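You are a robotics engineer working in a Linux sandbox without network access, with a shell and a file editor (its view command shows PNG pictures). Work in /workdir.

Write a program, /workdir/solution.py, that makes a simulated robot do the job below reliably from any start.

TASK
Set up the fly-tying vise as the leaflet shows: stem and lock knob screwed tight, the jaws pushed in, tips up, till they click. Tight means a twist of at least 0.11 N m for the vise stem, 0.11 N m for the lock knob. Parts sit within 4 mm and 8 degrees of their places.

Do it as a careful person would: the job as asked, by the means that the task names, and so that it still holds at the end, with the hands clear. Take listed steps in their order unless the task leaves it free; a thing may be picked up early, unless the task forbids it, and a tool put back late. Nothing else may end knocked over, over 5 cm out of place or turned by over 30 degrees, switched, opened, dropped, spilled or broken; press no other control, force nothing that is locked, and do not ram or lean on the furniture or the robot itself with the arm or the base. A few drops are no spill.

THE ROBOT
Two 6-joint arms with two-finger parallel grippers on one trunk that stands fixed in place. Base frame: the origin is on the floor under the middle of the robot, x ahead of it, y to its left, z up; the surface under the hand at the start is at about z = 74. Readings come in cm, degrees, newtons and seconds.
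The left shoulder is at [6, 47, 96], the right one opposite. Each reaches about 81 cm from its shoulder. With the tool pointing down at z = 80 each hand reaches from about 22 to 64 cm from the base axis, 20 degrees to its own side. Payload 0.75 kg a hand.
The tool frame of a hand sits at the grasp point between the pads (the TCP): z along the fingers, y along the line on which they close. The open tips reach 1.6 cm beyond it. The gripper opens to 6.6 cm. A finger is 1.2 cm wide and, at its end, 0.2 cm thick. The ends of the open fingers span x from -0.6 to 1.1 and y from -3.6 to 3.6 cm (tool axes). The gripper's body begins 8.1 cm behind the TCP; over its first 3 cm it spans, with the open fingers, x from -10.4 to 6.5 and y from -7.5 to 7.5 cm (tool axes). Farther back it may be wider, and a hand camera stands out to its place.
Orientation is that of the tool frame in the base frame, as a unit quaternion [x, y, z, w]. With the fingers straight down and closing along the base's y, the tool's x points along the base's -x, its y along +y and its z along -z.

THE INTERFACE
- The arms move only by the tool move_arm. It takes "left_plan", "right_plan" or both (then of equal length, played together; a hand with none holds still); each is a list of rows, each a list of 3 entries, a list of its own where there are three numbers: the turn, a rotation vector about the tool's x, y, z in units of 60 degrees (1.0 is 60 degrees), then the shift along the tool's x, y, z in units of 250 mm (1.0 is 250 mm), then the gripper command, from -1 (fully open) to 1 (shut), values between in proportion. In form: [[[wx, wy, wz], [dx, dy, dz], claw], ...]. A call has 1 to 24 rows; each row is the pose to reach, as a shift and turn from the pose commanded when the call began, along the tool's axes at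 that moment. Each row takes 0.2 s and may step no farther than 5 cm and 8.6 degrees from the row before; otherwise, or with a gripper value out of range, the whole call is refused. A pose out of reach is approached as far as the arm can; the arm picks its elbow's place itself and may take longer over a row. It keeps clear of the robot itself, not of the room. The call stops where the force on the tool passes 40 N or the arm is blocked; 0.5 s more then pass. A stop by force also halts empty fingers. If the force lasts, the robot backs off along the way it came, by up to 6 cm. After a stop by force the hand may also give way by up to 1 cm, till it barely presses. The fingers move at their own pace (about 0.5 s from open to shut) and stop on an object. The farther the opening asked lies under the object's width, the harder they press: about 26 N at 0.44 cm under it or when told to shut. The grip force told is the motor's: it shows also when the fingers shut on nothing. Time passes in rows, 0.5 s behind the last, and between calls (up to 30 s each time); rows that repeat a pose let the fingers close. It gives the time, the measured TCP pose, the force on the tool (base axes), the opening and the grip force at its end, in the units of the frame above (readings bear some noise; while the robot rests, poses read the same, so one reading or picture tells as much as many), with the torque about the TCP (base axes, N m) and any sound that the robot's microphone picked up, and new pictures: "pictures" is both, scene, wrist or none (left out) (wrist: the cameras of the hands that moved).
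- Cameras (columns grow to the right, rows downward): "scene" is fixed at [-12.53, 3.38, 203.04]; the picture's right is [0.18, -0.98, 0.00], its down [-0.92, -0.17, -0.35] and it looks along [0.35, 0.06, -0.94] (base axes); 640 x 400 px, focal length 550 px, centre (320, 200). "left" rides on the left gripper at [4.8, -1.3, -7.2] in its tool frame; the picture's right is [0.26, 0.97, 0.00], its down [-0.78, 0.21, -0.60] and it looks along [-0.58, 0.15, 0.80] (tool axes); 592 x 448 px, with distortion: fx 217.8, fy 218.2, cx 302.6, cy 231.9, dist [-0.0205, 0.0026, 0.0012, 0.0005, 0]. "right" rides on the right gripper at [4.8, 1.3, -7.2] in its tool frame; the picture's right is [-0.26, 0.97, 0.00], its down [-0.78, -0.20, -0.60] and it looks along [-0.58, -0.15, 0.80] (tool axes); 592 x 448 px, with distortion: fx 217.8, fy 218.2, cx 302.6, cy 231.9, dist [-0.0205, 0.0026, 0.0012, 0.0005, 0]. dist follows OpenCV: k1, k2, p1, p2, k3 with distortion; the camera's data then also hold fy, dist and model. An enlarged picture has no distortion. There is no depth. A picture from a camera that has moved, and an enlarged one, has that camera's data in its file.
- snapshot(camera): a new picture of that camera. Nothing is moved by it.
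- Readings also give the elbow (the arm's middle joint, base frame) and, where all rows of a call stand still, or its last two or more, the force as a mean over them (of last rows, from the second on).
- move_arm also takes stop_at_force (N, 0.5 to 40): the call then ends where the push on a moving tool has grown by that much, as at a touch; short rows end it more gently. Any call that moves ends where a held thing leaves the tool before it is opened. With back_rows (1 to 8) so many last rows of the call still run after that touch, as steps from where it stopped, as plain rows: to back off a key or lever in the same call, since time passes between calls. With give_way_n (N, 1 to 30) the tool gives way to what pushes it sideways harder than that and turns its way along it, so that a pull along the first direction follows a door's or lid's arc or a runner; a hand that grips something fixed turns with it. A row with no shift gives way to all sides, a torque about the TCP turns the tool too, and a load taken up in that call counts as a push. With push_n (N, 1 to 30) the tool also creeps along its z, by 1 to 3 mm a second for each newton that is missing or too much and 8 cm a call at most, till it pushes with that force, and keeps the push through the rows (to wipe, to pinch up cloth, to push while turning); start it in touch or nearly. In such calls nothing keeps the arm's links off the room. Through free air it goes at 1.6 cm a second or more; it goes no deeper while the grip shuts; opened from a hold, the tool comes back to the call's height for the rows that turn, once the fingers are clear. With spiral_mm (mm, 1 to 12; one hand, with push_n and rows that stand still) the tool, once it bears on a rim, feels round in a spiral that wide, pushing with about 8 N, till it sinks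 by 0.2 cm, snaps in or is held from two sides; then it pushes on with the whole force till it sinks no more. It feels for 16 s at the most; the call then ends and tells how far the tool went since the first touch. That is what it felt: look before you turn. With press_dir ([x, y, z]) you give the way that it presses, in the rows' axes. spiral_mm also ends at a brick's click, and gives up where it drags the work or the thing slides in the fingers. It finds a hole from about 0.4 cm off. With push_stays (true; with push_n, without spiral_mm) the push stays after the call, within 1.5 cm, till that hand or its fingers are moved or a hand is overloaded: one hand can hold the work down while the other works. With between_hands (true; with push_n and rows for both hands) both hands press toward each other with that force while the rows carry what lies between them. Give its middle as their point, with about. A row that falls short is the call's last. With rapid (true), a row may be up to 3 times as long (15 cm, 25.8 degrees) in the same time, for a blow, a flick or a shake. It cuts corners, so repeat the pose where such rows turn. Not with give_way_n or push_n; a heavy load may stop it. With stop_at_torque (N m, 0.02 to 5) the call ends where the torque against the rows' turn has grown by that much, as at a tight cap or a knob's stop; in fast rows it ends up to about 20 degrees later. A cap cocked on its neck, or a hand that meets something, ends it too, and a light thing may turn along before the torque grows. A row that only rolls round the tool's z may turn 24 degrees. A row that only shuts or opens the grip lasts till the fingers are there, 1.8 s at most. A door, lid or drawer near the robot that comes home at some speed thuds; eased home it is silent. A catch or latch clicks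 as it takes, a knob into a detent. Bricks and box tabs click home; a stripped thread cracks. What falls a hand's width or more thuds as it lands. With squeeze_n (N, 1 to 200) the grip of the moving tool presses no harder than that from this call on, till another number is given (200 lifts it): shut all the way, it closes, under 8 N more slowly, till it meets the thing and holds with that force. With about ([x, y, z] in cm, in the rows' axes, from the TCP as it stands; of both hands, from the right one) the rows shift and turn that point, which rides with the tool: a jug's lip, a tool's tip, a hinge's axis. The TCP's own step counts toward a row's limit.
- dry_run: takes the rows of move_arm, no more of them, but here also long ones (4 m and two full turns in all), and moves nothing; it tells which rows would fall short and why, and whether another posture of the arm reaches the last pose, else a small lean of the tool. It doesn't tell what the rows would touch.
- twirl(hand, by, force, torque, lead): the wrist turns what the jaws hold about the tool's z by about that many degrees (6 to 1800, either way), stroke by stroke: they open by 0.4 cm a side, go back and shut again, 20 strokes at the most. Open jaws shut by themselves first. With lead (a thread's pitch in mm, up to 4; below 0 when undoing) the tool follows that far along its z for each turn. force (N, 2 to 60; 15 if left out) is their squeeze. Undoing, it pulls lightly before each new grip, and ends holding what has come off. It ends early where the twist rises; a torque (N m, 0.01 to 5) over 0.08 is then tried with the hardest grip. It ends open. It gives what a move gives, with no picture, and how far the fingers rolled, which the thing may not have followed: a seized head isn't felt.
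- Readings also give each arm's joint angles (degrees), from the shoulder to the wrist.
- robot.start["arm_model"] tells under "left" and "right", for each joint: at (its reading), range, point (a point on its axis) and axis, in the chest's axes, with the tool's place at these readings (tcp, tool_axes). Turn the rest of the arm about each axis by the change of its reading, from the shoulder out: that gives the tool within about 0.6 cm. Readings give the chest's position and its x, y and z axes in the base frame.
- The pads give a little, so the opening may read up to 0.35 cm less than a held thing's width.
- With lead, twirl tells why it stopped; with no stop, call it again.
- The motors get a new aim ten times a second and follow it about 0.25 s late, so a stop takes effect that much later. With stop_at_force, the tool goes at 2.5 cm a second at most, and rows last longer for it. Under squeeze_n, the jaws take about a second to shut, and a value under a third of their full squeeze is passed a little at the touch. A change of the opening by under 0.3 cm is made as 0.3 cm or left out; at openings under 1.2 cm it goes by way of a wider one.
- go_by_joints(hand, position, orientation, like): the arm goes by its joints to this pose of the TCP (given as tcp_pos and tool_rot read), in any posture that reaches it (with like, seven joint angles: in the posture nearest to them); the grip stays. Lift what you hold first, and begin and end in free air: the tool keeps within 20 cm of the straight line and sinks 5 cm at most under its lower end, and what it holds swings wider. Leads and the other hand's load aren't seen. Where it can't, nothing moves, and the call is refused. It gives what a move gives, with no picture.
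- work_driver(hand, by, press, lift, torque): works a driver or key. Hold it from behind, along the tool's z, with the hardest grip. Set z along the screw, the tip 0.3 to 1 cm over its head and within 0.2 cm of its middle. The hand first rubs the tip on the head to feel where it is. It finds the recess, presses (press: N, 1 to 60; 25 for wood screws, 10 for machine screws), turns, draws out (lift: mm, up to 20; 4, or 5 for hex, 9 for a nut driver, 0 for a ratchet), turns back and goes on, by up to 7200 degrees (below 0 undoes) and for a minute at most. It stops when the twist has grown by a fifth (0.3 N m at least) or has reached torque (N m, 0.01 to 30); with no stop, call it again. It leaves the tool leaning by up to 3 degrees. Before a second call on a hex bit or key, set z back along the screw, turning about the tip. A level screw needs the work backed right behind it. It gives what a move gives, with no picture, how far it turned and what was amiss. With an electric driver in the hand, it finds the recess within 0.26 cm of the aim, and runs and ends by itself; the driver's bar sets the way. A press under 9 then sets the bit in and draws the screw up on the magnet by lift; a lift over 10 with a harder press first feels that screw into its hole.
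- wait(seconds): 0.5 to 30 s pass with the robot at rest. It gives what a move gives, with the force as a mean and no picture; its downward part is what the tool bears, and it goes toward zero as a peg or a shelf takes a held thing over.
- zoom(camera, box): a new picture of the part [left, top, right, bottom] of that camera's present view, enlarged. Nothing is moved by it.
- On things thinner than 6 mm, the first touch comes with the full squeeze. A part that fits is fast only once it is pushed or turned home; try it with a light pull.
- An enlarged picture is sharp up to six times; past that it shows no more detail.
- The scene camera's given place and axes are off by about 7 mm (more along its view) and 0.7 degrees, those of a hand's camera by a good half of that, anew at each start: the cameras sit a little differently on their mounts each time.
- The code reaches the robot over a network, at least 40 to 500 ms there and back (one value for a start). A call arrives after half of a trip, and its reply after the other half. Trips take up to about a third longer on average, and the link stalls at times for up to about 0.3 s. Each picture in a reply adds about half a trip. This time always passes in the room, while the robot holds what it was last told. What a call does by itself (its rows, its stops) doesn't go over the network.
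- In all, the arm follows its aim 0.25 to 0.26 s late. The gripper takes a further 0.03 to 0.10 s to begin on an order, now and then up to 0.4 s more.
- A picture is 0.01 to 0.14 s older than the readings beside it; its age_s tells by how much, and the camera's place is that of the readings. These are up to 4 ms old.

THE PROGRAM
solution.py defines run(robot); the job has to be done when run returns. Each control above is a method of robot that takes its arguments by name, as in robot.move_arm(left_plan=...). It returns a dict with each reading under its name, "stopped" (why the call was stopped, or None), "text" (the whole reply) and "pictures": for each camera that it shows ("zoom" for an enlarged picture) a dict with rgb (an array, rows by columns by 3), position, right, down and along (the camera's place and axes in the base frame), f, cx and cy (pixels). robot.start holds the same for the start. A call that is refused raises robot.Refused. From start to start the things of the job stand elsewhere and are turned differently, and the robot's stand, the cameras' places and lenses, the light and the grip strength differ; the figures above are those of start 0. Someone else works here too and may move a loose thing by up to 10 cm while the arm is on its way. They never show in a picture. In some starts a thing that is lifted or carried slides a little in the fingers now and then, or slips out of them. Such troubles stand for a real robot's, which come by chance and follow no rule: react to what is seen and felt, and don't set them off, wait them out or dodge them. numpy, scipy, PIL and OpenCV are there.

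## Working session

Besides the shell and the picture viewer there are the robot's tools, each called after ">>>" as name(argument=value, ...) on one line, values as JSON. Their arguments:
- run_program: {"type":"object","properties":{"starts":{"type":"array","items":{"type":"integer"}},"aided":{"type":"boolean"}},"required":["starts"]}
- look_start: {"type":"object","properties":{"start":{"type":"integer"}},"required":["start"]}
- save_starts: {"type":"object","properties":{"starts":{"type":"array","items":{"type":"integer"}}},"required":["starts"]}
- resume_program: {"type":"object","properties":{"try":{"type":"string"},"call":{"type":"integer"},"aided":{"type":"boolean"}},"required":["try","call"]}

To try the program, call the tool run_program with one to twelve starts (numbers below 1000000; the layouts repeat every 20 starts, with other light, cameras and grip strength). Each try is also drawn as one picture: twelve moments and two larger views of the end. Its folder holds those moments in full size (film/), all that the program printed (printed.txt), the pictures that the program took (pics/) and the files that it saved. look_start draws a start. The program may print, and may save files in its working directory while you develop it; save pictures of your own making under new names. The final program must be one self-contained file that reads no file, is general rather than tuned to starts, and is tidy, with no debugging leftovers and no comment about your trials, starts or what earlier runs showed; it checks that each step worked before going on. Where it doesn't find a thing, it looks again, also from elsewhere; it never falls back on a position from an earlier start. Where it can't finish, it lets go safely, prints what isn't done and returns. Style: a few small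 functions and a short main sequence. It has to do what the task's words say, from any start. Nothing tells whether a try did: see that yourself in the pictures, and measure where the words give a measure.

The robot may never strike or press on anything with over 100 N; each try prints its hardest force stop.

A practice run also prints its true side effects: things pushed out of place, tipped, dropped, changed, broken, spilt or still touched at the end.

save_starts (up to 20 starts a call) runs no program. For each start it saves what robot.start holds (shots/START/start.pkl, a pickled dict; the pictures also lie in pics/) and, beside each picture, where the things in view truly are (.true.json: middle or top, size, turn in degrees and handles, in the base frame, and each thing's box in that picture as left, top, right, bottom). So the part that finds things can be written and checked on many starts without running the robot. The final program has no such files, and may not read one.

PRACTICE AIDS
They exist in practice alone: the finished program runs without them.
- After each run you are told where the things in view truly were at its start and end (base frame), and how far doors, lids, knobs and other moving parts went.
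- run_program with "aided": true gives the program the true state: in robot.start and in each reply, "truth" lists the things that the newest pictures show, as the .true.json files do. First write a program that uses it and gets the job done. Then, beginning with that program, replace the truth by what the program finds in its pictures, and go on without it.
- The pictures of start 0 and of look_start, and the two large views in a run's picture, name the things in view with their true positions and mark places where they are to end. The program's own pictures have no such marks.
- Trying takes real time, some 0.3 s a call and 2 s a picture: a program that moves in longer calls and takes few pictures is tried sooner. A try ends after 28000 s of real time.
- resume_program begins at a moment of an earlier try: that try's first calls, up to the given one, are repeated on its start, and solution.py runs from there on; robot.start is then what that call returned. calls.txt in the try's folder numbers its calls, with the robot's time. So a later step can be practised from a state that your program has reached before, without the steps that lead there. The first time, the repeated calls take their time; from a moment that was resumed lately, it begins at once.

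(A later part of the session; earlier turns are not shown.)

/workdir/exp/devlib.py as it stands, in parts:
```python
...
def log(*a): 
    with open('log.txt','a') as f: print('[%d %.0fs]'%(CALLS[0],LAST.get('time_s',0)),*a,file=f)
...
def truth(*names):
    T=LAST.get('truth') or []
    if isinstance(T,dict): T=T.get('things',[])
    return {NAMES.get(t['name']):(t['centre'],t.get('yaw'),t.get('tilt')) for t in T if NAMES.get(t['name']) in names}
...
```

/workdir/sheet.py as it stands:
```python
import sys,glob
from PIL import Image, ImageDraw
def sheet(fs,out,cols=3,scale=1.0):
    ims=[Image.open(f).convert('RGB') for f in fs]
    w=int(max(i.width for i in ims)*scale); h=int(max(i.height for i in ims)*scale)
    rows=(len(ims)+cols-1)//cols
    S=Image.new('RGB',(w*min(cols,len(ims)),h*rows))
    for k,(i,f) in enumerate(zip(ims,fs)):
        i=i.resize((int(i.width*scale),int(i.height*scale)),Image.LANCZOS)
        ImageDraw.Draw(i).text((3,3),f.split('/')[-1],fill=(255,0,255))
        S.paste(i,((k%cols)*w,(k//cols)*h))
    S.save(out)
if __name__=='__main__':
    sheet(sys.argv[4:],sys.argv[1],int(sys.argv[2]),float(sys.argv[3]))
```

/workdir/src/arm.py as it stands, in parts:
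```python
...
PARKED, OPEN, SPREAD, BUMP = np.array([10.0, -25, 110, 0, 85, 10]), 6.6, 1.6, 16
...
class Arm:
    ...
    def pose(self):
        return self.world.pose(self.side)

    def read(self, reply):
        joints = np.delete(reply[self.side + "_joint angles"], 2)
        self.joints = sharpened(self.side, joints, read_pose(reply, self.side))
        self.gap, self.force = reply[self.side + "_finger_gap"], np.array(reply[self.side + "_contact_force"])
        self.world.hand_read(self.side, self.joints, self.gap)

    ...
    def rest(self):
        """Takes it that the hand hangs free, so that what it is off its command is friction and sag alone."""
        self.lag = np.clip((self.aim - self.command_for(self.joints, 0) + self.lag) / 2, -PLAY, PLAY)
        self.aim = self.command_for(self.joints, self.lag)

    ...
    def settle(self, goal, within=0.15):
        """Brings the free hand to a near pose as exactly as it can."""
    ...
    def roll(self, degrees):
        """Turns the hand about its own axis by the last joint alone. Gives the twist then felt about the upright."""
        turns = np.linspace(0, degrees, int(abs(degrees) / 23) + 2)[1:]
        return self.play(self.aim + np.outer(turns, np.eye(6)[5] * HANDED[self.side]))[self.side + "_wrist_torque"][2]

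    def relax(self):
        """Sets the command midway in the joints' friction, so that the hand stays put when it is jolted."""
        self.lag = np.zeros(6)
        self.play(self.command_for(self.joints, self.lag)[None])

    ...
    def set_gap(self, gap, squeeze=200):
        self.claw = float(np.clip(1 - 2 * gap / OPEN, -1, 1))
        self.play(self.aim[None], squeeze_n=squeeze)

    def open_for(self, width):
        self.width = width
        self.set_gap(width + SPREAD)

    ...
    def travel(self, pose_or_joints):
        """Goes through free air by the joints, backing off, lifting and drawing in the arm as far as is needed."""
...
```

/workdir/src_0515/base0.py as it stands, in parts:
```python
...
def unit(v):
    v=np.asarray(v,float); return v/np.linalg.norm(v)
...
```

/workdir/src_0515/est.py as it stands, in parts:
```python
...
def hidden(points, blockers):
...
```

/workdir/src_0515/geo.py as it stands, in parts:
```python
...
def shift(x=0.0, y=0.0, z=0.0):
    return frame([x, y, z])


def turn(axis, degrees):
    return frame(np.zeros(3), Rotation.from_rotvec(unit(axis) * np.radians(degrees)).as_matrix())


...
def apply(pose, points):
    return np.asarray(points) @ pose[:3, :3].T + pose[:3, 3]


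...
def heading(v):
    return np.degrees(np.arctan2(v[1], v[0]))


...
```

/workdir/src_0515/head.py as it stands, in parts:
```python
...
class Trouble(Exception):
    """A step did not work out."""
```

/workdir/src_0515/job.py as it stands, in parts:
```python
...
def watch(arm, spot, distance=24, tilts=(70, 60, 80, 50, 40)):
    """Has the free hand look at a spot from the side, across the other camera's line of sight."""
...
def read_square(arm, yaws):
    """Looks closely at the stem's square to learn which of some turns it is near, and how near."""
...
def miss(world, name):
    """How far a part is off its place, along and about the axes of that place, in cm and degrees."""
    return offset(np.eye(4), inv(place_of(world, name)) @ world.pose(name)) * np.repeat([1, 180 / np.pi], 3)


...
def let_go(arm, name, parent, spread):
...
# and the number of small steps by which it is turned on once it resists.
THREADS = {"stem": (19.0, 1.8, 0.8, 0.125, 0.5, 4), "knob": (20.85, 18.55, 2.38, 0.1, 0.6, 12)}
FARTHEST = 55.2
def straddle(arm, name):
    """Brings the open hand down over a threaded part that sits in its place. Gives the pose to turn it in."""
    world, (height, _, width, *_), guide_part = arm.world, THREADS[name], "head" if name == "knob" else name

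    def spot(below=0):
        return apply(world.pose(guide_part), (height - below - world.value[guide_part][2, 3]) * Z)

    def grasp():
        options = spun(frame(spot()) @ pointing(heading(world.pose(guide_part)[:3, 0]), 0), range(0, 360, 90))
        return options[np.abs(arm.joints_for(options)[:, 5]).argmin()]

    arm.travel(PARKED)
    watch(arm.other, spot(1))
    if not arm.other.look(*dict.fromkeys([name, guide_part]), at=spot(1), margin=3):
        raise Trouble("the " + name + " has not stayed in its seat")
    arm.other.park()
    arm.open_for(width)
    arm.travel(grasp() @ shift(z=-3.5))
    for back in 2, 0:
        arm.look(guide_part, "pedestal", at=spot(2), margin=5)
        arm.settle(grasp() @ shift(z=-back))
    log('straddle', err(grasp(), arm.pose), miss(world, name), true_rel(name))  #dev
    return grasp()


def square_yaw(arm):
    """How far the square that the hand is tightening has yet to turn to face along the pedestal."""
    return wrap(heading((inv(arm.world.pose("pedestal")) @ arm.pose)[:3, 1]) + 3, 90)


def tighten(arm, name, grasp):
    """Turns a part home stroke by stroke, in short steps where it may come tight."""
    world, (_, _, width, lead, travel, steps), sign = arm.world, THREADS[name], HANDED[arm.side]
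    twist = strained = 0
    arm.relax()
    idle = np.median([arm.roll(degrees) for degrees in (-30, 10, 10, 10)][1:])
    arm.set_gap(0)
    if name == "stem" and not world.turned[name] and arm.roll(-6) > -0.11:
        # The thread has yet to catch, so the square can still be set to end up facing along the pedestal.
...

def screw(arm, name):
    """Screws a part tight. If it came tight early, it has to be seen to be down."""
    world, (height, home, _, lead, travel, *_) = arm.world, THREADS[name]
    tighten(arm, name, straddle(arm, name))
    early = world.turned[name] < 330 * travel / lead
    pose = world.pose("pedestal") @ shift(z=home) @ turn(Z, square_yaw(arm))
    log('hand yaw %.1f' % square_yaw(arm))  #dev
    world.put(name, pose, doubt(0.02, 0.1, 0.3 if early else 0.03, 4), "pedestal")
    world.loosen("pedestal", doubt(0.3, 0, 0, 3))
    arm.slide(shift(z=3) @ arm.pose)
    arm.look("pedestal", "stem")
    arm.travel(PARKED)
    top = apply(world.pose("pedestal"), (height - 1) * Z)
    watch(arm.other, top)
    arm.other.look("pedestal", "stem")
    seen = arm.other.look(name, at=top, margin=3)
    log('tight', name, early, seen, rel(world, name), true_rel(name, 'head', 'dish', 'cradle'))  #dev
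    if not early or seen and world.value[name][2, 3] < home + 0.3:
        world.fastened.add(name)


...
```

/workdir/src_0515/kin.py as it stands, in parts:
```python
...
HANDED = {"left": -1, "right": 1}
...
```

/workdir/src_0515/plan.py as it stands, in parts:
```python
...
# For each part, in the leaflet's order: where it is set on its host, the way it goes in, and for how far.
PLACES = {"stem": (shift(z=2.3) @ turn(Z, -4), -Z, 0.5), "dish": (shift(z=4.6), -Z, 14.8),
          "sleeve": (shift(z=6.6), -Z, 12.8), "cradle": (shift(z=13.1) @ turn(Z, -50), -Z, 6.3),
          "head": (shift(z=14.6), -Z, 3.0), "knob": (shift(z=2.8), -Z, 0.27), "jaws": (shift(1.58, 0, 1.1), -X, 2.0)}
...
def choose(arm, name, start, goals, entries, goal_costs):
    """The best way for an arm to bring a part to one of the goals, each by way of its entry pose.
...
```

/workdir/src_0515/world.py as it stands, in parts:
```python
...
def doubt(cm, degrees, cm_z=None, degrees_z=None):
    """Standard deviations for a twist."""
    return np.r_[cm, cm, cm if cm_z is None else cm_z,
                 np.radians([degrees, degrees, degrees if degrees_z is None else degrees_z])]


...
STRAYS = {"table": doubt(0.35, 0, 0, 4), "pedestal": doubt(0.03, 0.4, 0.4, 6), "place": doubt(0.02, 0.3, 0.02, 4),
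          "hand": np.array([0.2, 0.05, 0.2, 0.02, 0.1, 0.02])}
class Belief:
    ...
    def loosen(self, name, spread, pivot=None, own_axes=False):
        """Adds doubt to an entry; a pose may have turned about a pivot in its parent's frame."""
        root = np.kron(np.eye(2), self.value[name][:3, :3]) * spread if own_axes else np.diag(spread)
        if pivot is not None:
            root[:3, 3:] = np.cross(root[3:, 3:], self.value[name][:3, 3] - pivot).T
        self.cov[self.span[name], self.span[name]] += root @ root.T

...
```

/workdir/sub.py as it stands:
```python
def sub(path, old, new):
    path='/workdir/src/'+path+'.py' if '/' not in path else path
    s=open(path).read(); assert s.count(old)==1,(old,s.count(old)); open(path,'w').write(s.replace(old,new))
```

```bash
cd /workdir; python3 - <<'E'
from sub import sub
s=open('src/job.py').read()
a=s.index('def tighten(arm, name, grasp):'); b=s.index('def screw(arm, name):')
new='''def regrip(arm, grasp, squeeze):
    """Lets go of a threaded part, turns the hand back by whole quarters, and grips again."""
    arm.open_for(arm.width)
    arm.relax()
    arm.roll(-((HANDED[arm.side] * arm.aim[5] + 125) // 90 * 90))
    arm.settle(grasp @ turn(Z, heading((inv(grasp) @ arm.pose)[:3, 0])), 0.25)
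    arm.relax()
    arm.set_gap(0, squeeze)


def turn_on(arm, name, grasp, degrees):
    """Turns a gripped part as far as asked or as the wrist allows, and gives the twist felt.

    The grasp is kept over the part by where the shut fingers have drawn the hand before and after the turn."""
    def recentre():
        grasp[:3, 3] = apply(arm.pose, np.clip((inv(arm.pose) @ grasp)[:3, 3], [-0.25, 0, -9], [0.25, 0, 9]))

    if not -0.35 < arm.gap - arm.width < 0.25:
        raise Trouble("the grip on the " + name + " has slipped")
    recentre()
    degrees = min(degrees, 165 - HANDED[arm.side] * arm.aim[5])
    arm.world.turned[name] += degrees
    twist = arm.roll(degrees)
    recentre()
    log('turn %.0f twist %.2f lag %.1f gap %.2f z %.2f' % (arm.world.turned[name], twist, (arm.aim - arm.joints)[5], arm.gap, arm.pose[2, 3]), grasp[:3, 3], (inv(arm.pose) @ grasp)[:1, 3], truth(name), truth('pedestal'))  #dev
    return twist


def run_down(arm, name, grasp):
    """Spins a part down its thread in a light grip, which slips if the part comes tight early."""
    world, (*_, lead, travel, _) = arm.world, THREADS[name]
    if name == "stem" and not world.turned[name]:
        arm.set_gap(0)
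        if arm.roll(-6) > -0.11:
            # The thread has yet to catch, so the square can still be set to end up facing along the pedestal.
            arm.roll(-((13 - square_yaw(arm)) % 90))
    with contextlib.suppress(Trouble):
        while (free := 360 * travel / lead - 70 - world.turned[name]) > 10:
            regrip(arm, grasp, 9)
            turn_on(arm, name, grasp, free)


def tighten(arm, name, grasp):
    """Turns a part home, in the end with a firm grip and in short steps, until the twist is well over what is asked."""
    arm.relax()
    idle, twists = np.median([arm.roll(degrees) for degrees in (-30, 10, 10, 10)][1:]), np.zeros(1)
    log('idle %.2f' % idle)  #dev
    run_down(arm, name, grasp)
    for steps in range(170):
        if not steps or HANDED[arm.side] * arm.aim[5] > 150:
            regrip(arm, grasp, 200)
        twists = np.r_[twists, turn_on(arm, name, grasp, 14 if twists[-1] < 0.07 else 4) - idle]
        wanted = 0.21 if name == "stem" and square_yaw(arm) > 4 else 0.17
        if twists[-2:].mean() > wanted or twists[-THREADS[name][-1]:].min() > 0.1:
            arm.open_for(arm.width)
            return arm.rest()
    raise Trouble("the " + name + " does not come tight")


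'''
open('src/job.py','w').write(s[:a]+new+s[b:])
sub('job','"stem": (19.0, 1.8, 0.8, 0.125, 0.5, 4)','"stem": (19.0, 1.8, 0.8, 0.125, 0.5, 5)')
sub('job','''    arm.travel(PARKED)
    watch(arm.other, spot(1))
''','''    arm.travel(PARKED)
    if name == "stem" and world.turned[name]:
        read_square(arm.other, range(0, 90, 15))
    watch(arm.other, spot(1))
''')
sub('plan','shift(z=2.3) @ turn(Z, -4)','shift(z=2.3) @ turn(Z, -6.5)')
E
sed -n '/CHECKPOINT jaws_1/,$p' runs/039_start48/log.txt | cut -c1-250 | head -90
```

```text
[357 604s] CHECKPOINT jaws_1
[357 604s] plan jaws left 0.86 [3.47 0.   1.08] tilt -12
[361 613s] look left jaws jaws 0.07 |jaws board -0.01 moved [ 0.12  0.14 -0.14  0.12 -0.23 -0.08]
[363 615s] look left jaws jaws 0.09 |jaws board -0.13 moved [ 0.02  0.05  0.01 -0.1  -0.23  0.  ]
[365 618s] grip jaws 1.53 [-3.67  0.06  0.25]
[367 620s] look left jaws jaws 1.03 1.01 0.93 |jaws board 0.55 moved [ 0. -0.  0. -0.  0.  0.]
[367 620s] CHECKPOINT jaws_2
[368 622s]    stop at {'left': [27.2, 27.6, 0.0, 99.8, -8.7, 59.5, -40.5], 'right': [9.9, -25.2, 0.0, 109.5, 0.3, 84.3, 9.6]} {'left': [1.1, -0.9, -1.2], 'right': [-0.3, 0.7, -0.2]}
[368 622s]    ! move_arm stopped in row 1 (left hand): the held thing left the tool; the commanded pose is now the measured one ['stopped in row 1 (left hand): the held thing left the tool; the commanded pose is now the measured one']
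[368 622s] TROUBLE the left arm was stopped: stopped in row 1 (left hand): the held thing left the tool; the commanded pose is now the measured one
[377 633s] discover jaws [0.7, -0.02, -0.09, -0.02, -0.14, -0.12, -0.15, -0.15, -0.18] ('table', array([48.33, 27.21, 75.74, 45.36, 90.36, 94.33])) {'jaws': ([46.2, 31.3, 75.6], 34.0, 90)}
[377 633s] CHECKPOINT jaws_4
[377 633s] plan jaws left 3.79 [4.39 1.06 0.23] tilt -90
[381 644s] look left jaws jaws 0.04 |jaws board -0.04 moved [-0.02 -0.05 -0.08 -1.43 -0.77 -0.41]
[383 646s] look left jaws jaws 0.18 0.18 |jaws board 0.03 moved [ 0.05 -0.03  0.02 -0.89 -0.6  -0.36]
[387 654s] grip jaws 1.97 [ 3.97 -0.05  2.17]
[389 655s] look left jaws jaws 0.23 0.19 |jaws board 0.30 moved [-0.05 -0.01  0.   -2.6  -1.03 -0.45]
[389 655s] CHECKPOINT jaws_5
[393 667s] look right jaws jaws 0.37 0.39 0.43 0.41 |head 0.37 0.25 |stem board -0.15 |dish 0.58 |cradle 0.30 |sleeve -0.21 |knob 0.24 moved [ 0.04 -0.62 -0.13 -1.06 -0.34  0.03]
[394 667s] look left jaws jaws 0.20 0.20 |head 0.20 0.06 |pedestal -0.23 |stem board 0.10 |dish 0.20 |cradle 0.43 |sleeve 1.38 moved [ 0.   -0.    0.02 -0.22 -0.06 -0.08]
[396 671s] look left jaws jaws 0.24 0.18 |head 0.14 0.12 moved [-0.06 -0.09 -0.15  1.36  1.32 -0.49]
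[397 671s] look right jaws jaws 0.54 0.49 0.48 |head 0.22 0.23 moved [-0.09 -0.28 -0.    0.23 -0.11  0.07]
[397 671s] backed jaws [ 2.98 -0.21  0.23 -1.29  0.31 -1.63] [-1.9  1.2 -0.1]
[399 676s] look left jaws jaws 0.27 0.33 0.28 |head 0.17 0.15 moved [ 0.02  0.01 -0.07 -0.56  0.56 -0.18]
[400 676s] look right jaws jaws 0.58 0.51 0.59 |head 0.25 0.22 moved [-0.02 -0.05  0.   -0.05 -0.08  0.03]
[400 676s] peck jaws [ 2.03  0.15  0.08  0.38 -0.09 -0.62] sunk -0.03 trim [0. 0. 0.] [6.2, 1.0, -3.4]  TRUE ped (38.6 6.1 75.4; -150.0) jaws [ 8.21 -0.7  18.  ] yaw 61 tilt 90
[402 681s] look left jaws jaws 0.29 0.26 |head 0.16 0.15 moved [ 0.02  0.   -0.03 -0.9   0.22 -0.31]
[403 681s] look right jaws jaws 0.58 0.48 0.50 |head 0.21 0.24 moved [-0.02 -0.02  0.06 -0.05 -0.07  0.03]
[403 681s] peck jaws [2.   0.25 0.07 0.91 0.05 0.09] sunk -0.00 trim [0. 0. 0.] [4.1, 2.4, 0.9]  TRUE ped (38.6 6.1 75.4; -150.0) jaws [ 8.18 -0.56 18.  ] yaw 69 tilt 90
[405 685s] look left jaws jaws 0.30 0.20 |head 0.10 moved [-0.08  0.04  0.22 -1.9  -4.97  0.01]
[406 685s] look right jaws jaws 0.60 0.50 0.57 |head 0.22 0.30 moved [ 0.    0.01 -0.02  0.1   0.02 -0.04]
[406 685s] backed jaws [ 3.03 -0.19  0.22  1.66 -0.37  5.11] [-1.9  0.7  0.9]
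[409 692s] look left jaws jaws 0.21 0.24 |head 0.12 0.20 moved [ 0.   -0.   -0.01 -0.31 -0.18 -0.19]
[410 692s] look right jaws jaws 0.69 0.59 0.78 |head 0.21 0.23 moved [-0.03 -0.03  0.04 -0.11 -0.07 -0.02]
[410 692s] peck jaws [ 2.06 -0.03 -0.16  0.87  0.26  0.6 ] sunk -0.06 trim [ 0.   -0.09 -0.02] [7.0, 2.5, -3.9]  TRUE ped (38.6 6.1 75.4; -150.0) jaws [ 8.2  -0.92 17.8 ] yaw 73 tilt 91
[412 697s] look left jaws jaws 0.19 0.21 |head 0.10 moved [-0.    0.    0.02 -0.1  -0.14 -0.02]
[413 697s] look right jaws jaws 0.70 0.57 0.76 |head 0.19 0.21 moved [-0.02 -0.01 -0.01 -0.03 -0.07 -0.01]
[413 697s] peck jaws [ 2.05 -0.07 -0.05  0.45 -0.    0.57] sunk -0.05 trim [ 0.   -0.09 -0.02] [8.2, -0.5, -3.9]  TRUE ped (38.6 6.1 75.4; -150.0) jaws [ 8.2  -0.92 18.  ] yaw 79 tilt 90
[415 700s] look left jaws jaws 0.15 0.15 |head 0.12 moved [-0.01 -0.    0.   -0.01 -0.04 -0.04]
[416 700s] look right jaws jaws 0.72 0.61 0.92 |head 0.22 0.19 moved [ 0.01  0.02  0.01  0.07  0.02 -0.05]
[416 700s] backed jaws [ 2.94  0.09  0.    0.29 -0.03  0.57] [-2.2  0.7  0.6]
[418 705s] look left jaws jaws 0.21 0.15 |head 0.10 moved [ 0.01 -0.   -0.02 -0.14 -0.03 -0.12]
[419 705s] look right jaws jaws 0.80 0.56 0.72 |head 0.22 0.23 moved [-0.02 -0.02  0.03 -0.15 -0.04  0.01]
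[419 705s] peck jaws [ 2.07 -0.08 -0.15  0.43  0.31  0.46] sunk -0.07 trim [ 0.   -0.06 -0.01] [5.4, 1.4, -4.1]  TRUE ped (38.6 6.1 75.4; -150.0) jaws [ 8.15 -1.01 17.8 ] yaw 75 tilt 91
[421 710s] look left jaws jaws 0.19 0.33 0.16 |head 0.10 moved [-0.   -0.    0.   -0.04  0.04 -0.09]
[422 710s] look right jaws jaws 0.79 0.62 0.99 |head 0.23 0.25 moved [-0.02  0.    0.03 -0.07 -0.05 -0.02]
[422 710s] peck jaws [ 2.07 -0.01 -0.05  0.15  0.03  0.47] sunk -0.07 trim [ 0.   -0.06 -0.01] [7.1, 1.3, -2.4]  TRUE ped (38.6 6.1 75.4; -150.0) jaws [ 8.2  -0.92 18.  ] yaw 81 tilt 90
[424 713s] look left jaws jaws 0.17 0.16 |head 0.24 0.15 moved [-0.01  0.    0.   -0.1  -0.   -0.  ]
[425 713s] look right jaws jaws 0.70 0.65 0.68 |head 0.23 0.25 moved [ 0.01  0.01 -0.06  0.08  0.04 -0.  ]
[425 713s] backed jaws [ 2.72 -0.12 -0.05  0.11 -0.18  0.15] [-2.   0.4  1.2]
[427 719s] look left jaws jaws 0.18 0.18 |head 0.10 moved [ 0.01 -0.   -0.01 -0.03  0.07 -0.04]
[428 719s] look right jaws jaws 0.69 0.62 0.83 |head 0.22 0.24 moved [-0.02 -0.04  0.05 -0.04 -0.11 -0.02]
[428 719s] peck jaws [ 1.97  0.16 -0.12  0.38  0.36 -0.14] sunk 0.03 trim [ 0.   -0.06  0.01] [4.3, 3.1, -3.0]  TRUE ped (38.6 6.1 75.4; -150.0) jaws [ 8.08 -0.74 17.8 ] yaw 74 tilt 91
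[430 724s] look left jaws jaws 0.16 0.25 |head 0.11 moved [-0.02 -0.01 -0.02  0.07  0.2  -0.14]
[431 724s] look right jaws jaws 0.93 0.71 0.84 |head 0.21 0.25 moved [-0.02  0.01  0.03 -0.05 -0.04  0.01]
[431 724s] peck jaws [ 1.89  0.14 -0.03  0.15  0.02 -0.24] sunk 0.11 trim [ 0.   -0.06  0.01] [5.1, 2.7, -2.1]  TRUE ped (38.6 6.1 75.4; -150.0) jaws [ 7.94 -0.77 18.  ] yaw 78 tilt 90
[433 727s] look left jaws jaws 0.18 0.20 |head 0.07 moved [ 0.01 -0.   -0.03 -0.15  0.12  0.01]
[434 727s] look right jaws jaws 0.97 0.66 0.85 |head 0.24 0.24 moved [-0.01  0.02  0.05 -0.1   0.03 -0.06]
[434 727s] backed jaws [ 2.97  0.05  0.03  0.25 -0.08 -0.3 ] [-1.8  0.3 -0.1]
[436 733s] look left jaws jaws 0.19 0.22 |head 0.10 moved [ 0.   -0.   -0.01  0.01  0.08 -0.08]
[437 733s] look right jaws jaws 0.96 0.69 0.66 |head 0.21 0.22 moved [-0.01  0.   -0.   -0.03 -0.03  0.03]
[437 733s] peck jaws [ 2.08 -0.01 -0.2   0.25  0.39  0.34] sunk -0.08 trim [ 0.   -0.11  0.02] [6.8, 0.9, -3.6]  TRUE ped (38.6 6.1 75.4; -150.0) jaws [ 8.2  -0.92 17.8 ] yaw 75 tilt 91
[439 737s] look left jaws jaws 0.15 0.16 |head 0.08 moved [ 0.   -0.   -0.    0.03  0.06 -0.06]
[440 737s] look right jaws jaws 0.83 0.71 0.70 |head 0.23 0.25 moved [-0.01  0.    0.02 -0.05 -0.   -0.03]
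[440 737s] peck jaws [ 2.08 -0.02 -0.17  0.14 -0.05  0.66] sunk -0.08 trim [ 0.   -0.11  0.02] [7.9, -0.3, -3.3]  TRUE ped (38.6 6.1 75.4; -150.0) jaws [ 8.2  -0.92 17.8 ] yaw 82 tilt 90
[442 741s] look left jaws jaws 0.15 0.15 |head 0.14 0.13 moved [-0.    0.    0.02 -0.05  0.08  0.14]
[443 741s] look right jaws jaws 0.91 0.69 0.82 |head 0.23 0.24 moved [-0.    0.    0.03 -0.03  0.03 -0.04]
[443 741s] backed jaws [ 2.8   0.1   0.03 -0.02 -0.25 -0.07] [-2.5  1.4 -0.1]
[445 746s] look left jaws jaws 0.17 0.18 |head 0.11 moved [0.   0.01 0.01 0.02 0.03 0.18]
[446 746s] look right jaws jaws 0.82 0.59 0.56 |head 0.24 0.23 moved [-0.01 -0.01 -0.01 -0.02 -0.03  0.01]
[446 746s] peck jaws [ 2.07 -0.13  0.01  0.    0.06  0.54] sunk -0.07 trim [ 0.   -0.1   0.08] [6.8, 1.1, -3.3]  TRUE ped (38.6 6.1 75.4; -150.0) jaws [ 8.15 -1.01 18.  ] yaw 78 tilt 90
[448 751s] look left jaws jaws 0.13 0.23 |head 0.11 moved [ 0.   -0.   -0.01 -0.17  0.2   0.16]
[449 751s] look right jaws jaws 0.81 0.57 0.91 |head 0.23 0.22 moved [-0.   -0.01 -0.01 -0.03 -0.01  0.01]
[449 751s] peck jaws [ 2.07 -0.07  0.01 -0.   -0.45  0.52] sunk -0.07 trim [ 0.   -0.1   0.08] [4.3, 2.7, -0.1]  TRUE ped (38.6 6.1 75.4; -150.0) jaws [ 8.15 -1.01 18.  ] yaw 81 tilt 90
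[451 754s] look left jaws jaws 0.15 0.14 |head 0.11 moved [ 0.   -0.01 -0.04 -0.1  -0.06 -0.21]
[452 754s] look right jaws jaws 0.96 0.68 0.82 |head 0.21 0.20 moved [-0.    0.01  0.03 -0.06  0.03 -0.02]
[452 754s] backed jaws [ 2.87 -0.08  0.09 -0.2   0.29  0.09] [-0.9  1.2 -0.7]
[454 760s] look left jaws jaws 0.12 0.13 |head 0.08 moved [ 0.01  0.01 -0.02 -0.04  0.15 -0.06]
[455 760s] look right jaws jaws 0.89 0.68 0.88 |head 0.24 0.21 moved [-0.    0.   -0.02 -0.04 -0.01  0.03]
[455 760s] peck jaws [2.08 0.01 0.02 0.35 0.1  0.48] sunk -0.08 trim [ 0.   -0.07  0.08] [5.5, 2.3, -3.3]  TRUE ped (38.6 6.1 75.4; -150.0) jaws [ 8.2  -0.92 18.  ] yaw 77 tilt 91
[457 765s] look left jaws jaws 0.12 0.15 |head 0.10 moved [ 0.   -0.01 -0.02 -0.17  0.05 -0.17]
[458 765s] look right jaws jaws 0.85 0.58 0.78 |head 0.23 0.24 moved [-0.   -0.   -0.   -0.03 -0.    0.03]
[458 765s] peck jaws [ 2.08 -0.06  0.03  0.25 -0.05  0.49] sunk -0.08 trim [ 0.   -0.07  0.08] [4.2, 1.8, -0.4]  TRUE ped (38.6 6.1 75.4; -150.0) jaws [ 8.15 -1.01 18.  ] yaw 80 tilt 90
[460 768s] look left jaws jaws 0.12 |head 0.15 0.13 moved [-0.    0.   -0.   -0.13  0.01 -0.03]
[461 768s] look right jaws jaws 0.94 0.70 0.82 |head 0.25 0.22 moved [ 0.02  0.01 -0.05  0.14  0.05 -0.02]
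[461 768s] backed jaws [ 2.87 -0.06  0.09 -0.09 -0.16  0.44] [-1.8  0.9  0.3]
[463 773s] look left jaws jaws 0.13 0.16 |head 0.09 moved [ 0.   -0.   -0.01 -0.2   0.05 -0.12]
[464 773s] look right jaws jaws 1.00 0.63 0.78 |head 0.22 0.21 moved [-0.01 -0.01  0.01 -0.07 -0.03 -0.03]
[464 773s] peck jaws [ 2.08  0.08 -0.04  0.44  0.33  0.16] sunk -0.08 trim [ 0.   -0.05  0.07] [7.3, 0.8, -3.5]  TRUE ped (38.6 6.1 75.4; -150.0) jaws [ 8.2  -0.92 17.9 ] yaw 76 tilt 91
[466 778s] look left jaws jaws 0.14 0.13 |head 0.08 moved [-0.    0.    0.01 -0.21  0.11 -0.13]
```

```bash
cd /workdir; python3 sheet.py s1.jpg 3 0.6 runs/039_start48/L389_l_jaws.jpg runs/039_start48/L393_r_jaws.jpg runs/039_start48/L397_r_jaws.jpg runs/039_start48/L454_l_jaws.jpg runs/039_start48/L455_r_jaws.jpg runs/039_start48/L461_r_jaws.jpg; grep 'laid head\|END' runs/039_start48/log.txt | cut -c1-400
```

```text
[249 417s] laid head [ 0.07  0.05 -0.09  1.44 -0.2   0.77]  TRUE ped (38.7 6.1 75.4; -149.0) head [-0.32 -1.37 17.4 ] yaw -17 tilt 90
[490 874s] END  TRUE ped (38.6 6.1 75.4; -150.0) stem [-0.03  0.02 10.6 ] yaw -3 tilt 0 dish [ 3.73 -0.07  5.6 ] yaw 179 tilt 0 sleeve [ 0.06 -0.03  9.9 ] yaw -141 tilt 0 cradle [ 3.76 -4.82 15.3 ] yaw 128 tilt 2 head [-0.47 -1.34 17.4 ] yaw -27 tilt 90 knob [-0.03  0.02 19.3 ] yaw 63 tilt 0 jaws [21.78 -0.8  17.8 ] yaw 80 tilt 90
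```

View /workdir/s1.jpg

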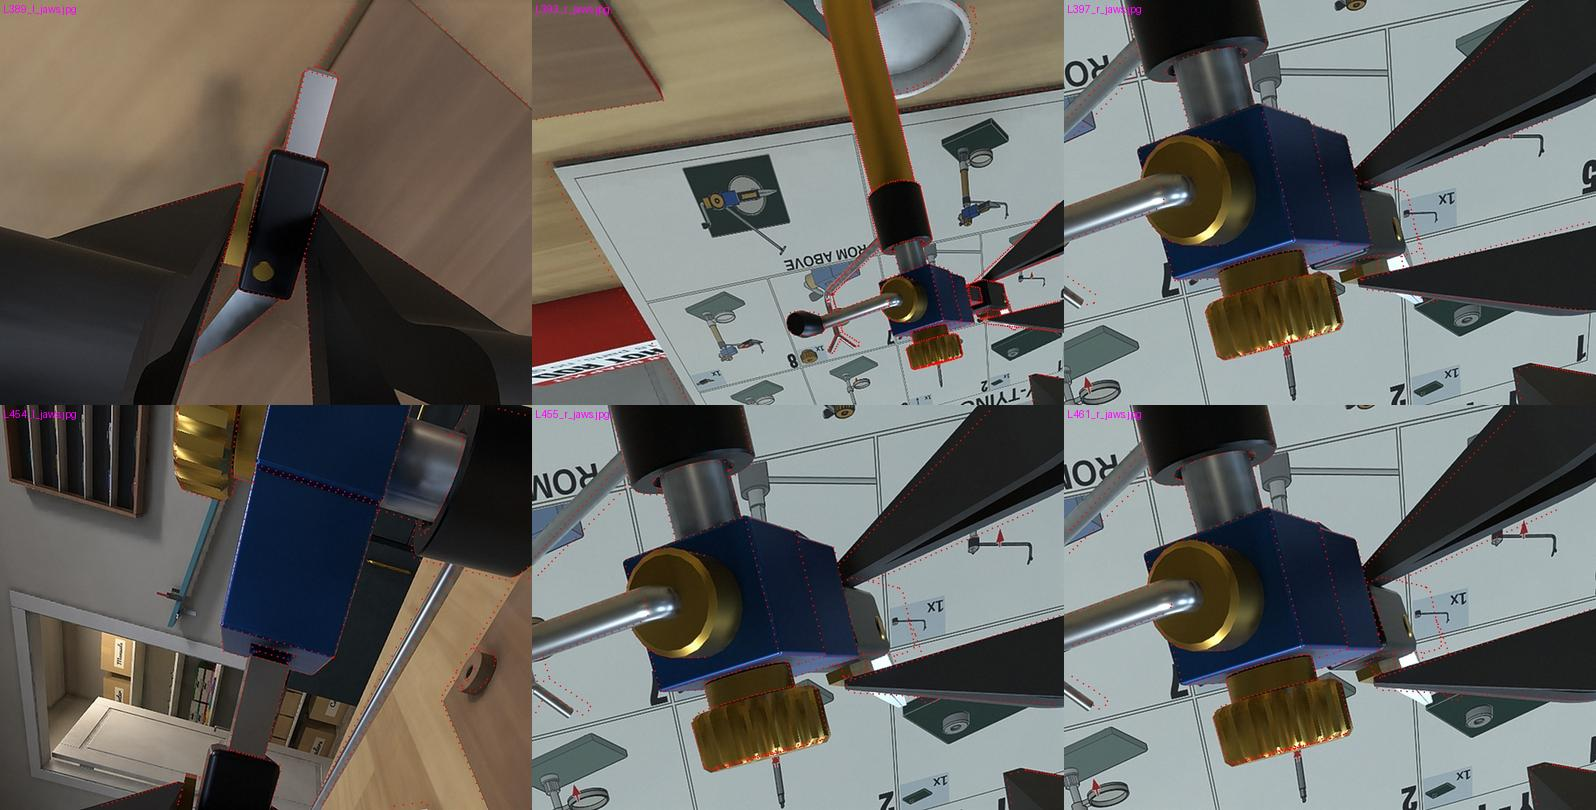

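```bash
cd /workdir; python3 - <<'E'
from sub import sub
sub('job','def watch(arm, spot, distance=24, tilts=(70, 60, 80, 50, 40)):','def watch(arm, spot, distance=24, tilts=(70, 60, 80, 50, 40, 20)):')
sub('job','''        return 1.5 * (unit(spot - eye[:3]) @ sight) ** 2 + hidden(ring - eye[:3], blockers).mean()
''','''        covered = hidden(np.vstack([spot, ring]) - eye[:3], blockers)
        return 1.5 * (unit(spot - eye[:3]) @ sight) ** 2 + 1.5 * covered[0] + covered[1:].mean()
''')
sub('job','''    goal = choose(arm, name, None, *places)[2]
    if goal is None:
        raise Trouble("there is no place to lay the " + name + " down")
''','''    for lift in 0, 0.5, 1.2, 2.5:
        goal = choose(arm, name, None, shift(z=lift) @ places[0], *places[1:])[2]
        if goal is not None:
            break
    else:
        raise Trouble("there is no place to lay the " + name + " down")
''')
sub('job','''    let_go(arm, name, "table", doubt(0.2, 4, 0.2, 4))
''','''    let_go(arm, name, "table", doubt(0.2, 4, 0.2 + lift / 2, 4))
''')
sub('job','''        trim -= 0.35 * np.clip(miss(world, name)[:3], -0.6, 0.6) * (way == 0)
''','''        # If it was seen to be right over the mouth and still stayed out, the sight is doubted and the aim cast about.
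        off = miss(world, name)[:3] * (way == 0)
        cast = 0.3 * np.roll([np.cos(2.4 * pecks), np.sin(2.4 * pecks), 0], level) * (pecks > 1 and norm(off) < 0.2)
        bias -= 0.35 * np.clip(off - trim + bias, -0.6, 0.6)
        trim = bias + cast
        world.loosen(name, 0.5 * STRAYS["hand"] * cast.any())
''')
sub('job','''    world, trim, (_, way, run) = arm.world, np.zeros(3), PLACES[name]
    enough, level = min(0.6 * run, 0.45), way[2] == 0
''','''    world, (bias, trim), (_, way, run) = arm.world, np.zeros((2, 3)), PLACES[name]
    enough, level = min(0.6 * run, 0.45), int(way[2] == 0)
''')
E
sed -n '/CHECKPOINT dish_1/,$p' runs/039_start3/log.txt | cut -c1-260 | head -70
```

```text
[107 188s] CHECKPOINT dish_1
[107 188s] plan dish left 3.28 [-0.73  0.19  1.54] tilt -42
[111 201s] look left dish dish 0.07 |jaws board 1.00 |jaws 0.33 moved [-0.19  0.4  -0.49  0.25 -1.48  0.12]
[113 203s] look left dish dish 0.04 |jaws board 0.35 |jaws 0.28 moved [-0.14  0.12 -0.14 -0.14 -0.31  0.05]
[115 206s] grip dish 2.03 [-0.45  0.05  1.4 ]
[117 208s] look left dish dish -0.00 |jaws board -0.10 |jaws 0.25 moved [-0.06 -0.01 -0.08 -0.72 -0.61  0.33]
[117 208s] CHECKPOINT dish_2
[121 220s] look right dish dish 0.25 0.21 |stem 0.33 0.28 |jaws board 0.65 |jaws 0.57 |cradle 0.89 moved [ 0.11  0.07 -0.86 -0.69  0.01 -0.46]
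[122 220s] look left dish dish 0.10 |stem 0.47 0.43 0.40 0.27 |pedestal 0.39 -0.00 |stem board 0.09 moved [-0.01  0.   -0.01  0.03 -0.05  0.06]
[124 224s] look left dish dish 0.11 |stem 0.26 0.29 moved [-0.01 -0.   -0.01  0.05  0.16  0.09]
[125 224s] look right dish dish 0.22 0.19 |stem 0.34 0.32 0.28 moved [ 0.23 -0.27 -0.09  0.49 -0.49  0.19]
[125 224s] backed dish [-0.05  0.07 15.39 -0.01  0.25 -0.07] [-0.5  0.2  0.3]
[127 229s] look left dish dish 0.13 0.11 |stem 0.30 0.30 moved [-0.   -0.    0.01  0.1   0.19  0.04]
[128 229s] look right dish dish 0.20 0.20 |stem 0.20 0.27 moved [0.1  0.04 0.02 0.14 0.24 0.01]
[128 229s] peck dish [-0.01 -0.23 13.74 -0.65 -0.01 -0.17] sunk 1.06 trim [0. 0. 0.] [1.1, -0.6, 2.2]  TRUE ped (43.1 12.0 75.4; 69.0) dish [ 3.66 -0.24 19.2 ] yaw -180 tilt 0
[128 229s] CHECKPOINT dish_in
[129 234s] guide dish [ 0.02 -0.02 12.66 -0.13 -0.17 -0.15] [ 1.4 -0.8  0.6]
[130 236s] guide dish [ 0.06 -0.   11.62  0.27 -0.12 -0.14] [ 1.2 -2.3  1.2]
[131 238s] guide dish [ 0.07 -0.01 10.69  0.16 -0.06 -0.3 ] [ 0.7 -1.5  1.2]
[132 243s] guide dish [-0.01 -0.    3.86 -0.04 -0.07  0.13] [ 0.8 -1.6  1.1]
[136 248s] look right dish dish 0.40 0.40 0.40 |pedestal -0.21 |jaws board 0.53 |jaws 0.66 |cradle 0.86 |stem 0.34 moved [ 3.26  0.06  1.2   0.89 -3.66 -1.7 ]
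[137 248s] look left dish dish 0.08 |pedestal -0.07 |sleeve 0.89 |stem 0.20 moved [-0.13  0.09  0.02  0.18  0.57 -0.56]
[137 248s] laid dish [-0.08  0.06  0.15  0.31  3.26  0.4 ]  TRUE ped (43.1 12.0 75.4; 69.0) dish [3.65 0.08 5.5 ] yaw -179 tilt 2
[137 248s] CHECKPOINT dish_3
[137 248s] CHECKPOINT sleeve_1
[137 248s] plan sleeve left 1.77 [-0.84  0.22  4.78] tilt 58
[141 262s] look left sleeve sleeve -0.18 |pedestal 0.91 |stem board 0.95 moved [ 0.1   0.1  -0.58  0.14  0.45  0.42]
[143 264s] look left sleeve sleeve -0.18 |pedestal 0.77 |stem board 0.95 moved [-0.06  0.19  0.28  0.1  -0.23  0.14]
[146 270s] grip sleeve 1.68 [ 3.59 -0.31  3.19]
[148 271s] look left sleeve sleeve -0.10 |stem board 0.48 moved [ 0.12 -0.02 -0.03 -0.1  -1.05 -0.03]
[148 271s] CHECKPOINT sleeve_2
[152 284s] look right sleeve sleeve -0.09 |stem 0.19 0.18 |dish -0.01 |cradle 1.00 moved [-0.23 -0.27 -0.26 -0.84 -0.34  0.61]
[153 284s] look left sleeve sleeve -0.09 |stem 0.42 0.36 0.30 |stem board -0.02 |head 0.18 |knob 0.06 moved [-0.   -0.    0.02 -0.14 -0.14 -0.18]
[155 288s] look left sleeve sleeve -0.08 |stem 0.28 0.26 moved [ 0.   -0.01  0.01  0.06 -0.07 -0.15]
[156 288s] look right sleeve sleeve -0.23 |stem 0.29 0.28 moved [ 0.14 -0.17 -0.07  0.3   0.21 -0.62]
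[156 288s] backed sleeve [-0.05  0.15 13.6   0.24 -0.43  0.44] [ 0.4 -0.6  0. ]
[158 293s] look left sleeve sleeve -0.12 |stem 0.15 0.14 moved [-0.    0.    0.01  0.04 -0.07 -0.02]
[159 293s] look right sleeve sleeve -0.18 |stem 0.17 0.17 moved [ 0.07 -0.07 -0.02  0.03  0.06 -0.1 ]
[159 293s] peck sleeve [-0.18 -0.11 11.74 -0.5   0.43  0.  ] sunk 1.06 trim [0. 0. 0.] [0.7, -1.1, 2.2]  TRUE ped (43.1 12.0 75.4; 69.0) sleeve [-0.11 -0.18 21.5 ] yaw -55 tilt 0
[159 293s] CHECKPOINT sleeve_in
[160 297s] guide sleeve [ 0.01  0.15 10.55 -0.01  0.07  0.37] [ 2.4 -1.2  1.2]
[161 300s] guide sleeve [ 0.05  0.06  9.55  0.06 -0.23  0.  ] [ 0.7 -0.2  0.1]
[162 302s] guide sleeve [ 0.05  0.12  8.53  0.06 -0.21  0.18] [-0.4 -0.6  0. ]
[163 307s] guide sleeve [ 0.03  0.08  1.28 -0.29 -0.07  0.26] [ 0.9  0.4 -0.7]
[164 310s] guide sleeve [ 0.13  0.12  0.1  -0.09 -0.65  0.13] [-4.   4.3  8.5]
[166 311s] look right sleeve sleeve -0.07 |pedestal 0.15 0.10 |jaws board 0.25 |dish 0.50 |cradle 0.93 |stem 0.34 moved [-0.33  0.04 -0.06 -0.62 -0.26 -0.06]
[167 311s] look left sleeve sleeve -0.18 |pedestal -0.20 |stem board 0.15 |head 0.34 |dish 0.44 |knob 0.24 |stem 0.32 moved [-0.09  0.02 -0.13 -0.2  -0.15 -0.25]
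[167 311s] lay sleeve [ 0.01  0.02 -0.04 -0.13 -0.25  0.09] [-3.3, 4.2, 9.2]  TRUE ped (43.1 12.0 75.4; 69.0) sleeve [0.01 0.07 9.9 ] yaw -55 tilt 0
[170 317s] look right sleeve sleeve -0.14 |pedestal 0.14 0.29 |jaws board 0.26 |dish 0.47 |cradle 0.93 |stem 0.45 moved [ 0.03  0.   -0.07  0.34 -0.79 -0.01]
[171 317s] look left sleeve sleeve -0.14 |pedestal -0.04 |stem board 0.31 |head 0.20 |dish 0.43 |knob 0.10 |stem 0.30 moved [-0.04  0.05  0.01  0.48 -0.88 -0.69]
[171 317s] laid sleeve [ 0.02  0.01 -0.03 -0.31 -0.36 -0.38]  TRUE ped (43.1 12.0 75.4; 69.0) sleeve [0.01 0.07 9.9 ] yaw -55 tilt 0
[171 317s] CHECKPOINT sleeve_3
[171 317s] CHECKPOINT cradle_1
[171 317s] plan cradle left 0.69 [0.19 0.05 1.9 ] tilt 0
[175 331s] look left cradle cradle 0.86 0.91 1.12 |pedestal 0.28 |jaws board 0.73 |jaws 0.43 moved [-0.03  0.32 -0.02 -0.2  -0.21  0.89]
[175 331s] TROUBLE the cradle is not where it was
[186 347s] discover cradle [0.56, 0.38, -0.19, -0.21, -0.41, -0.03, -0.05, -0.04, -0.24, -0.25] ('table', array([40.32, 24.79, 75.41, 90.07,  9.99,  8.63])) {'cradle': ([46.1, 23.5, 75.1], -169.0, 90)}
[186 347s] CHECKPOINT cradle_3
[186 347s] TROUBLE there is no way to take the cradle
[196 379s] discover cradle [0.75, 0.3, 0.05, -0.05, -0.16, -0.1, -0.33, -0.33, -0.35, -0.41] ('table', array([40.35, 24.78, 75.34, 90.68,  9.26,  8.22])) {'cradle': ([46.1, 23.5, 75.1], -169.0, 90)}
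[196 379s] CHECKPOINT cradle_5
[196 379s] TROUBLE there is no way to take the cradle
[206 417s] discover cradle [0.76, 0.18, 0.38, -0.02, -0.04, -0.08, -0.28, -0.3, -0.32, -0.3] ('table', array([40.29, 24.55, 75.45, 90.77,  9.46,  7.84])) {'cradle': ([46.1, 23.5, 75.1], -169.0, 90)}
[206 417s] CHECKPOINT cradle_7
[206 417s] TROUBLE there is no way to take the cradle
[216 455s] discover cradle [0.71, 0.26, 0.4, -0.06, -0.01, -0.14, -0.28, -0.27, -0.28, -0.42] ('table', array([40.28, 24.4 , 75.43, 91.57,  9.74,  7.64])) {'cradle': ([46.1, 23.5, 75.1], -169.0, 90)}
[216 455s] CHECKPOINT cradle_9
[216 455s] TROUBLE there is no way to take the cradle
[226 488s] discover cradle [0.61, 0.38, -0.15, -0.1, 0.12, -0.08, -0.33, -0.33, -0.34, -0.35] ('table', array([40.25, 24.38, 75.29, 89.81,  9.66,  8.13])) {'cradle': ([46.1, 23.5, 75.1], -169.0, 90)}
[226 488s] CHECKPOINT cradle_11
```

```bash
cd /workdir; python3 - <<'E'
from sub import sub
sub('job','''        off = miss(world, name)[:3] * (way == 0)
        cast = 0.3 * np.roll([np.cos(2.4 * pecks), np.sin(2.4 * pecks), 0], level) * (pecks > 1 and norm(off) < 0.2)
        bias -= 0.35 * np.clip(off - trim + bias, -0.6, 0.6)
        trim = bias + cast
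''','''        off = miss(world, name)[:3] * (way == 0) - cast
        trim -= 0.35 * np.clip(off, -0.6, 0.6)
        cast = 0.3 * np.roll([np.cos(2.4 * pecks), np.sin(2.4 * pecks), 0], level) * (pecks > 1 and norm(off) < 0.25)
''')
sub('job','(bias, trim), (_, way, run)','(trim, cast), (_, way, run)')
sub('job','@ trim + lift * Z)','@ (trim + cast) + lift * Z)')
E
grep -m3 'discover cradle\|discover dish\|discover jaws board' runs/039_start3/log.txt | cut -c1-250; ls runs/039_start3/pics | tr '\n' ' ' | cut -c1-900; python3 sheet.py s1.jpg 3 0.6 runs/039_start3/L111_l_dish.jpg runs/039_start3/L113_l_dish.jpg runs/039_start3/L117_l_dish.jpg runs/039_start3/L121_r_dish.jpg runs/039_start3/L175_l_cradle.jpg runs/039_start3/film/$(ls runs/039_start3/film | head -1)
```

```text
[18 21s] discover jaws board [0.75, -0.09, -0.03, -0.09, -0.33, -0.21] ('table', array([40.59, 37.43, 74.14,  0.  ,  0.  , 97.46])) {'jaws board': ([39.2, 36.7, 74.9], -82.0, 0)}
[18 21s] discover dish [0.76, 0.51, 0.08, 0.16, 0.02, 0.18] ('table', array([40.52, 35.46, 74.91, -0.54, -2.73, 97.02])) {'dish': ([38.7, 38.4, 75.8], -82.0, 0)}
[18 21s] discover cradle [0.46, -0.4, -0.05, -0.22, -0.24, -0.02] ('table', array([41.03, 27.17, 74.92,  2.17,  7.41, -0.97])) {'cradle': ([46.1, 26.3, 76.5], 179.0, 8)}
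000_left.json 000_left.png 000_right.json 000_right.png 000_scene.json 000_scene.png 003_zoom.json 003_zoom.png 006_zoom.json 006_zoom.png 008_zoom.json 008_zoom.png 010_zoom.json 010_zoom.png 014_zoom.json 014_zoom.png 016_zoom.json 016_zoom.png 019_zoom.json 019_zoom.png 021_zoom.json 021_zoom.png 024_zoom.json 024_zoom.png 029_zoom.json 029_zoom.png 031_zoom.json 031_zoom.png 037_zoom.json 037_zoom.png 041_zoom.json 041_zoom.png 044_zoom.json 044_zoom.png 045_zoom.json 045_zoom.png 047_zoom.json 047_zoom.png 048_zoom.json 048_zoom.png 051_zoom.json 051_zoom.png 052_zoom.json 052_zoom.png 060_zoom.json 060_zoom.png 065_zoom.json 065_zoom.png 069_zoom.json 069_zoom.png 125_zoom.json 125_zoom.png 129_zoom.json 129_zoom.png 130_zoom.json 130_zoom.png 135_zoom.json 135_zoom.png 137_zoom.json 137_zoom.png 142_zoom.json 142_zoom.png 147_zoom.json 147_zoom.png 148_zoom.json 148_zoom.png 150_z
```

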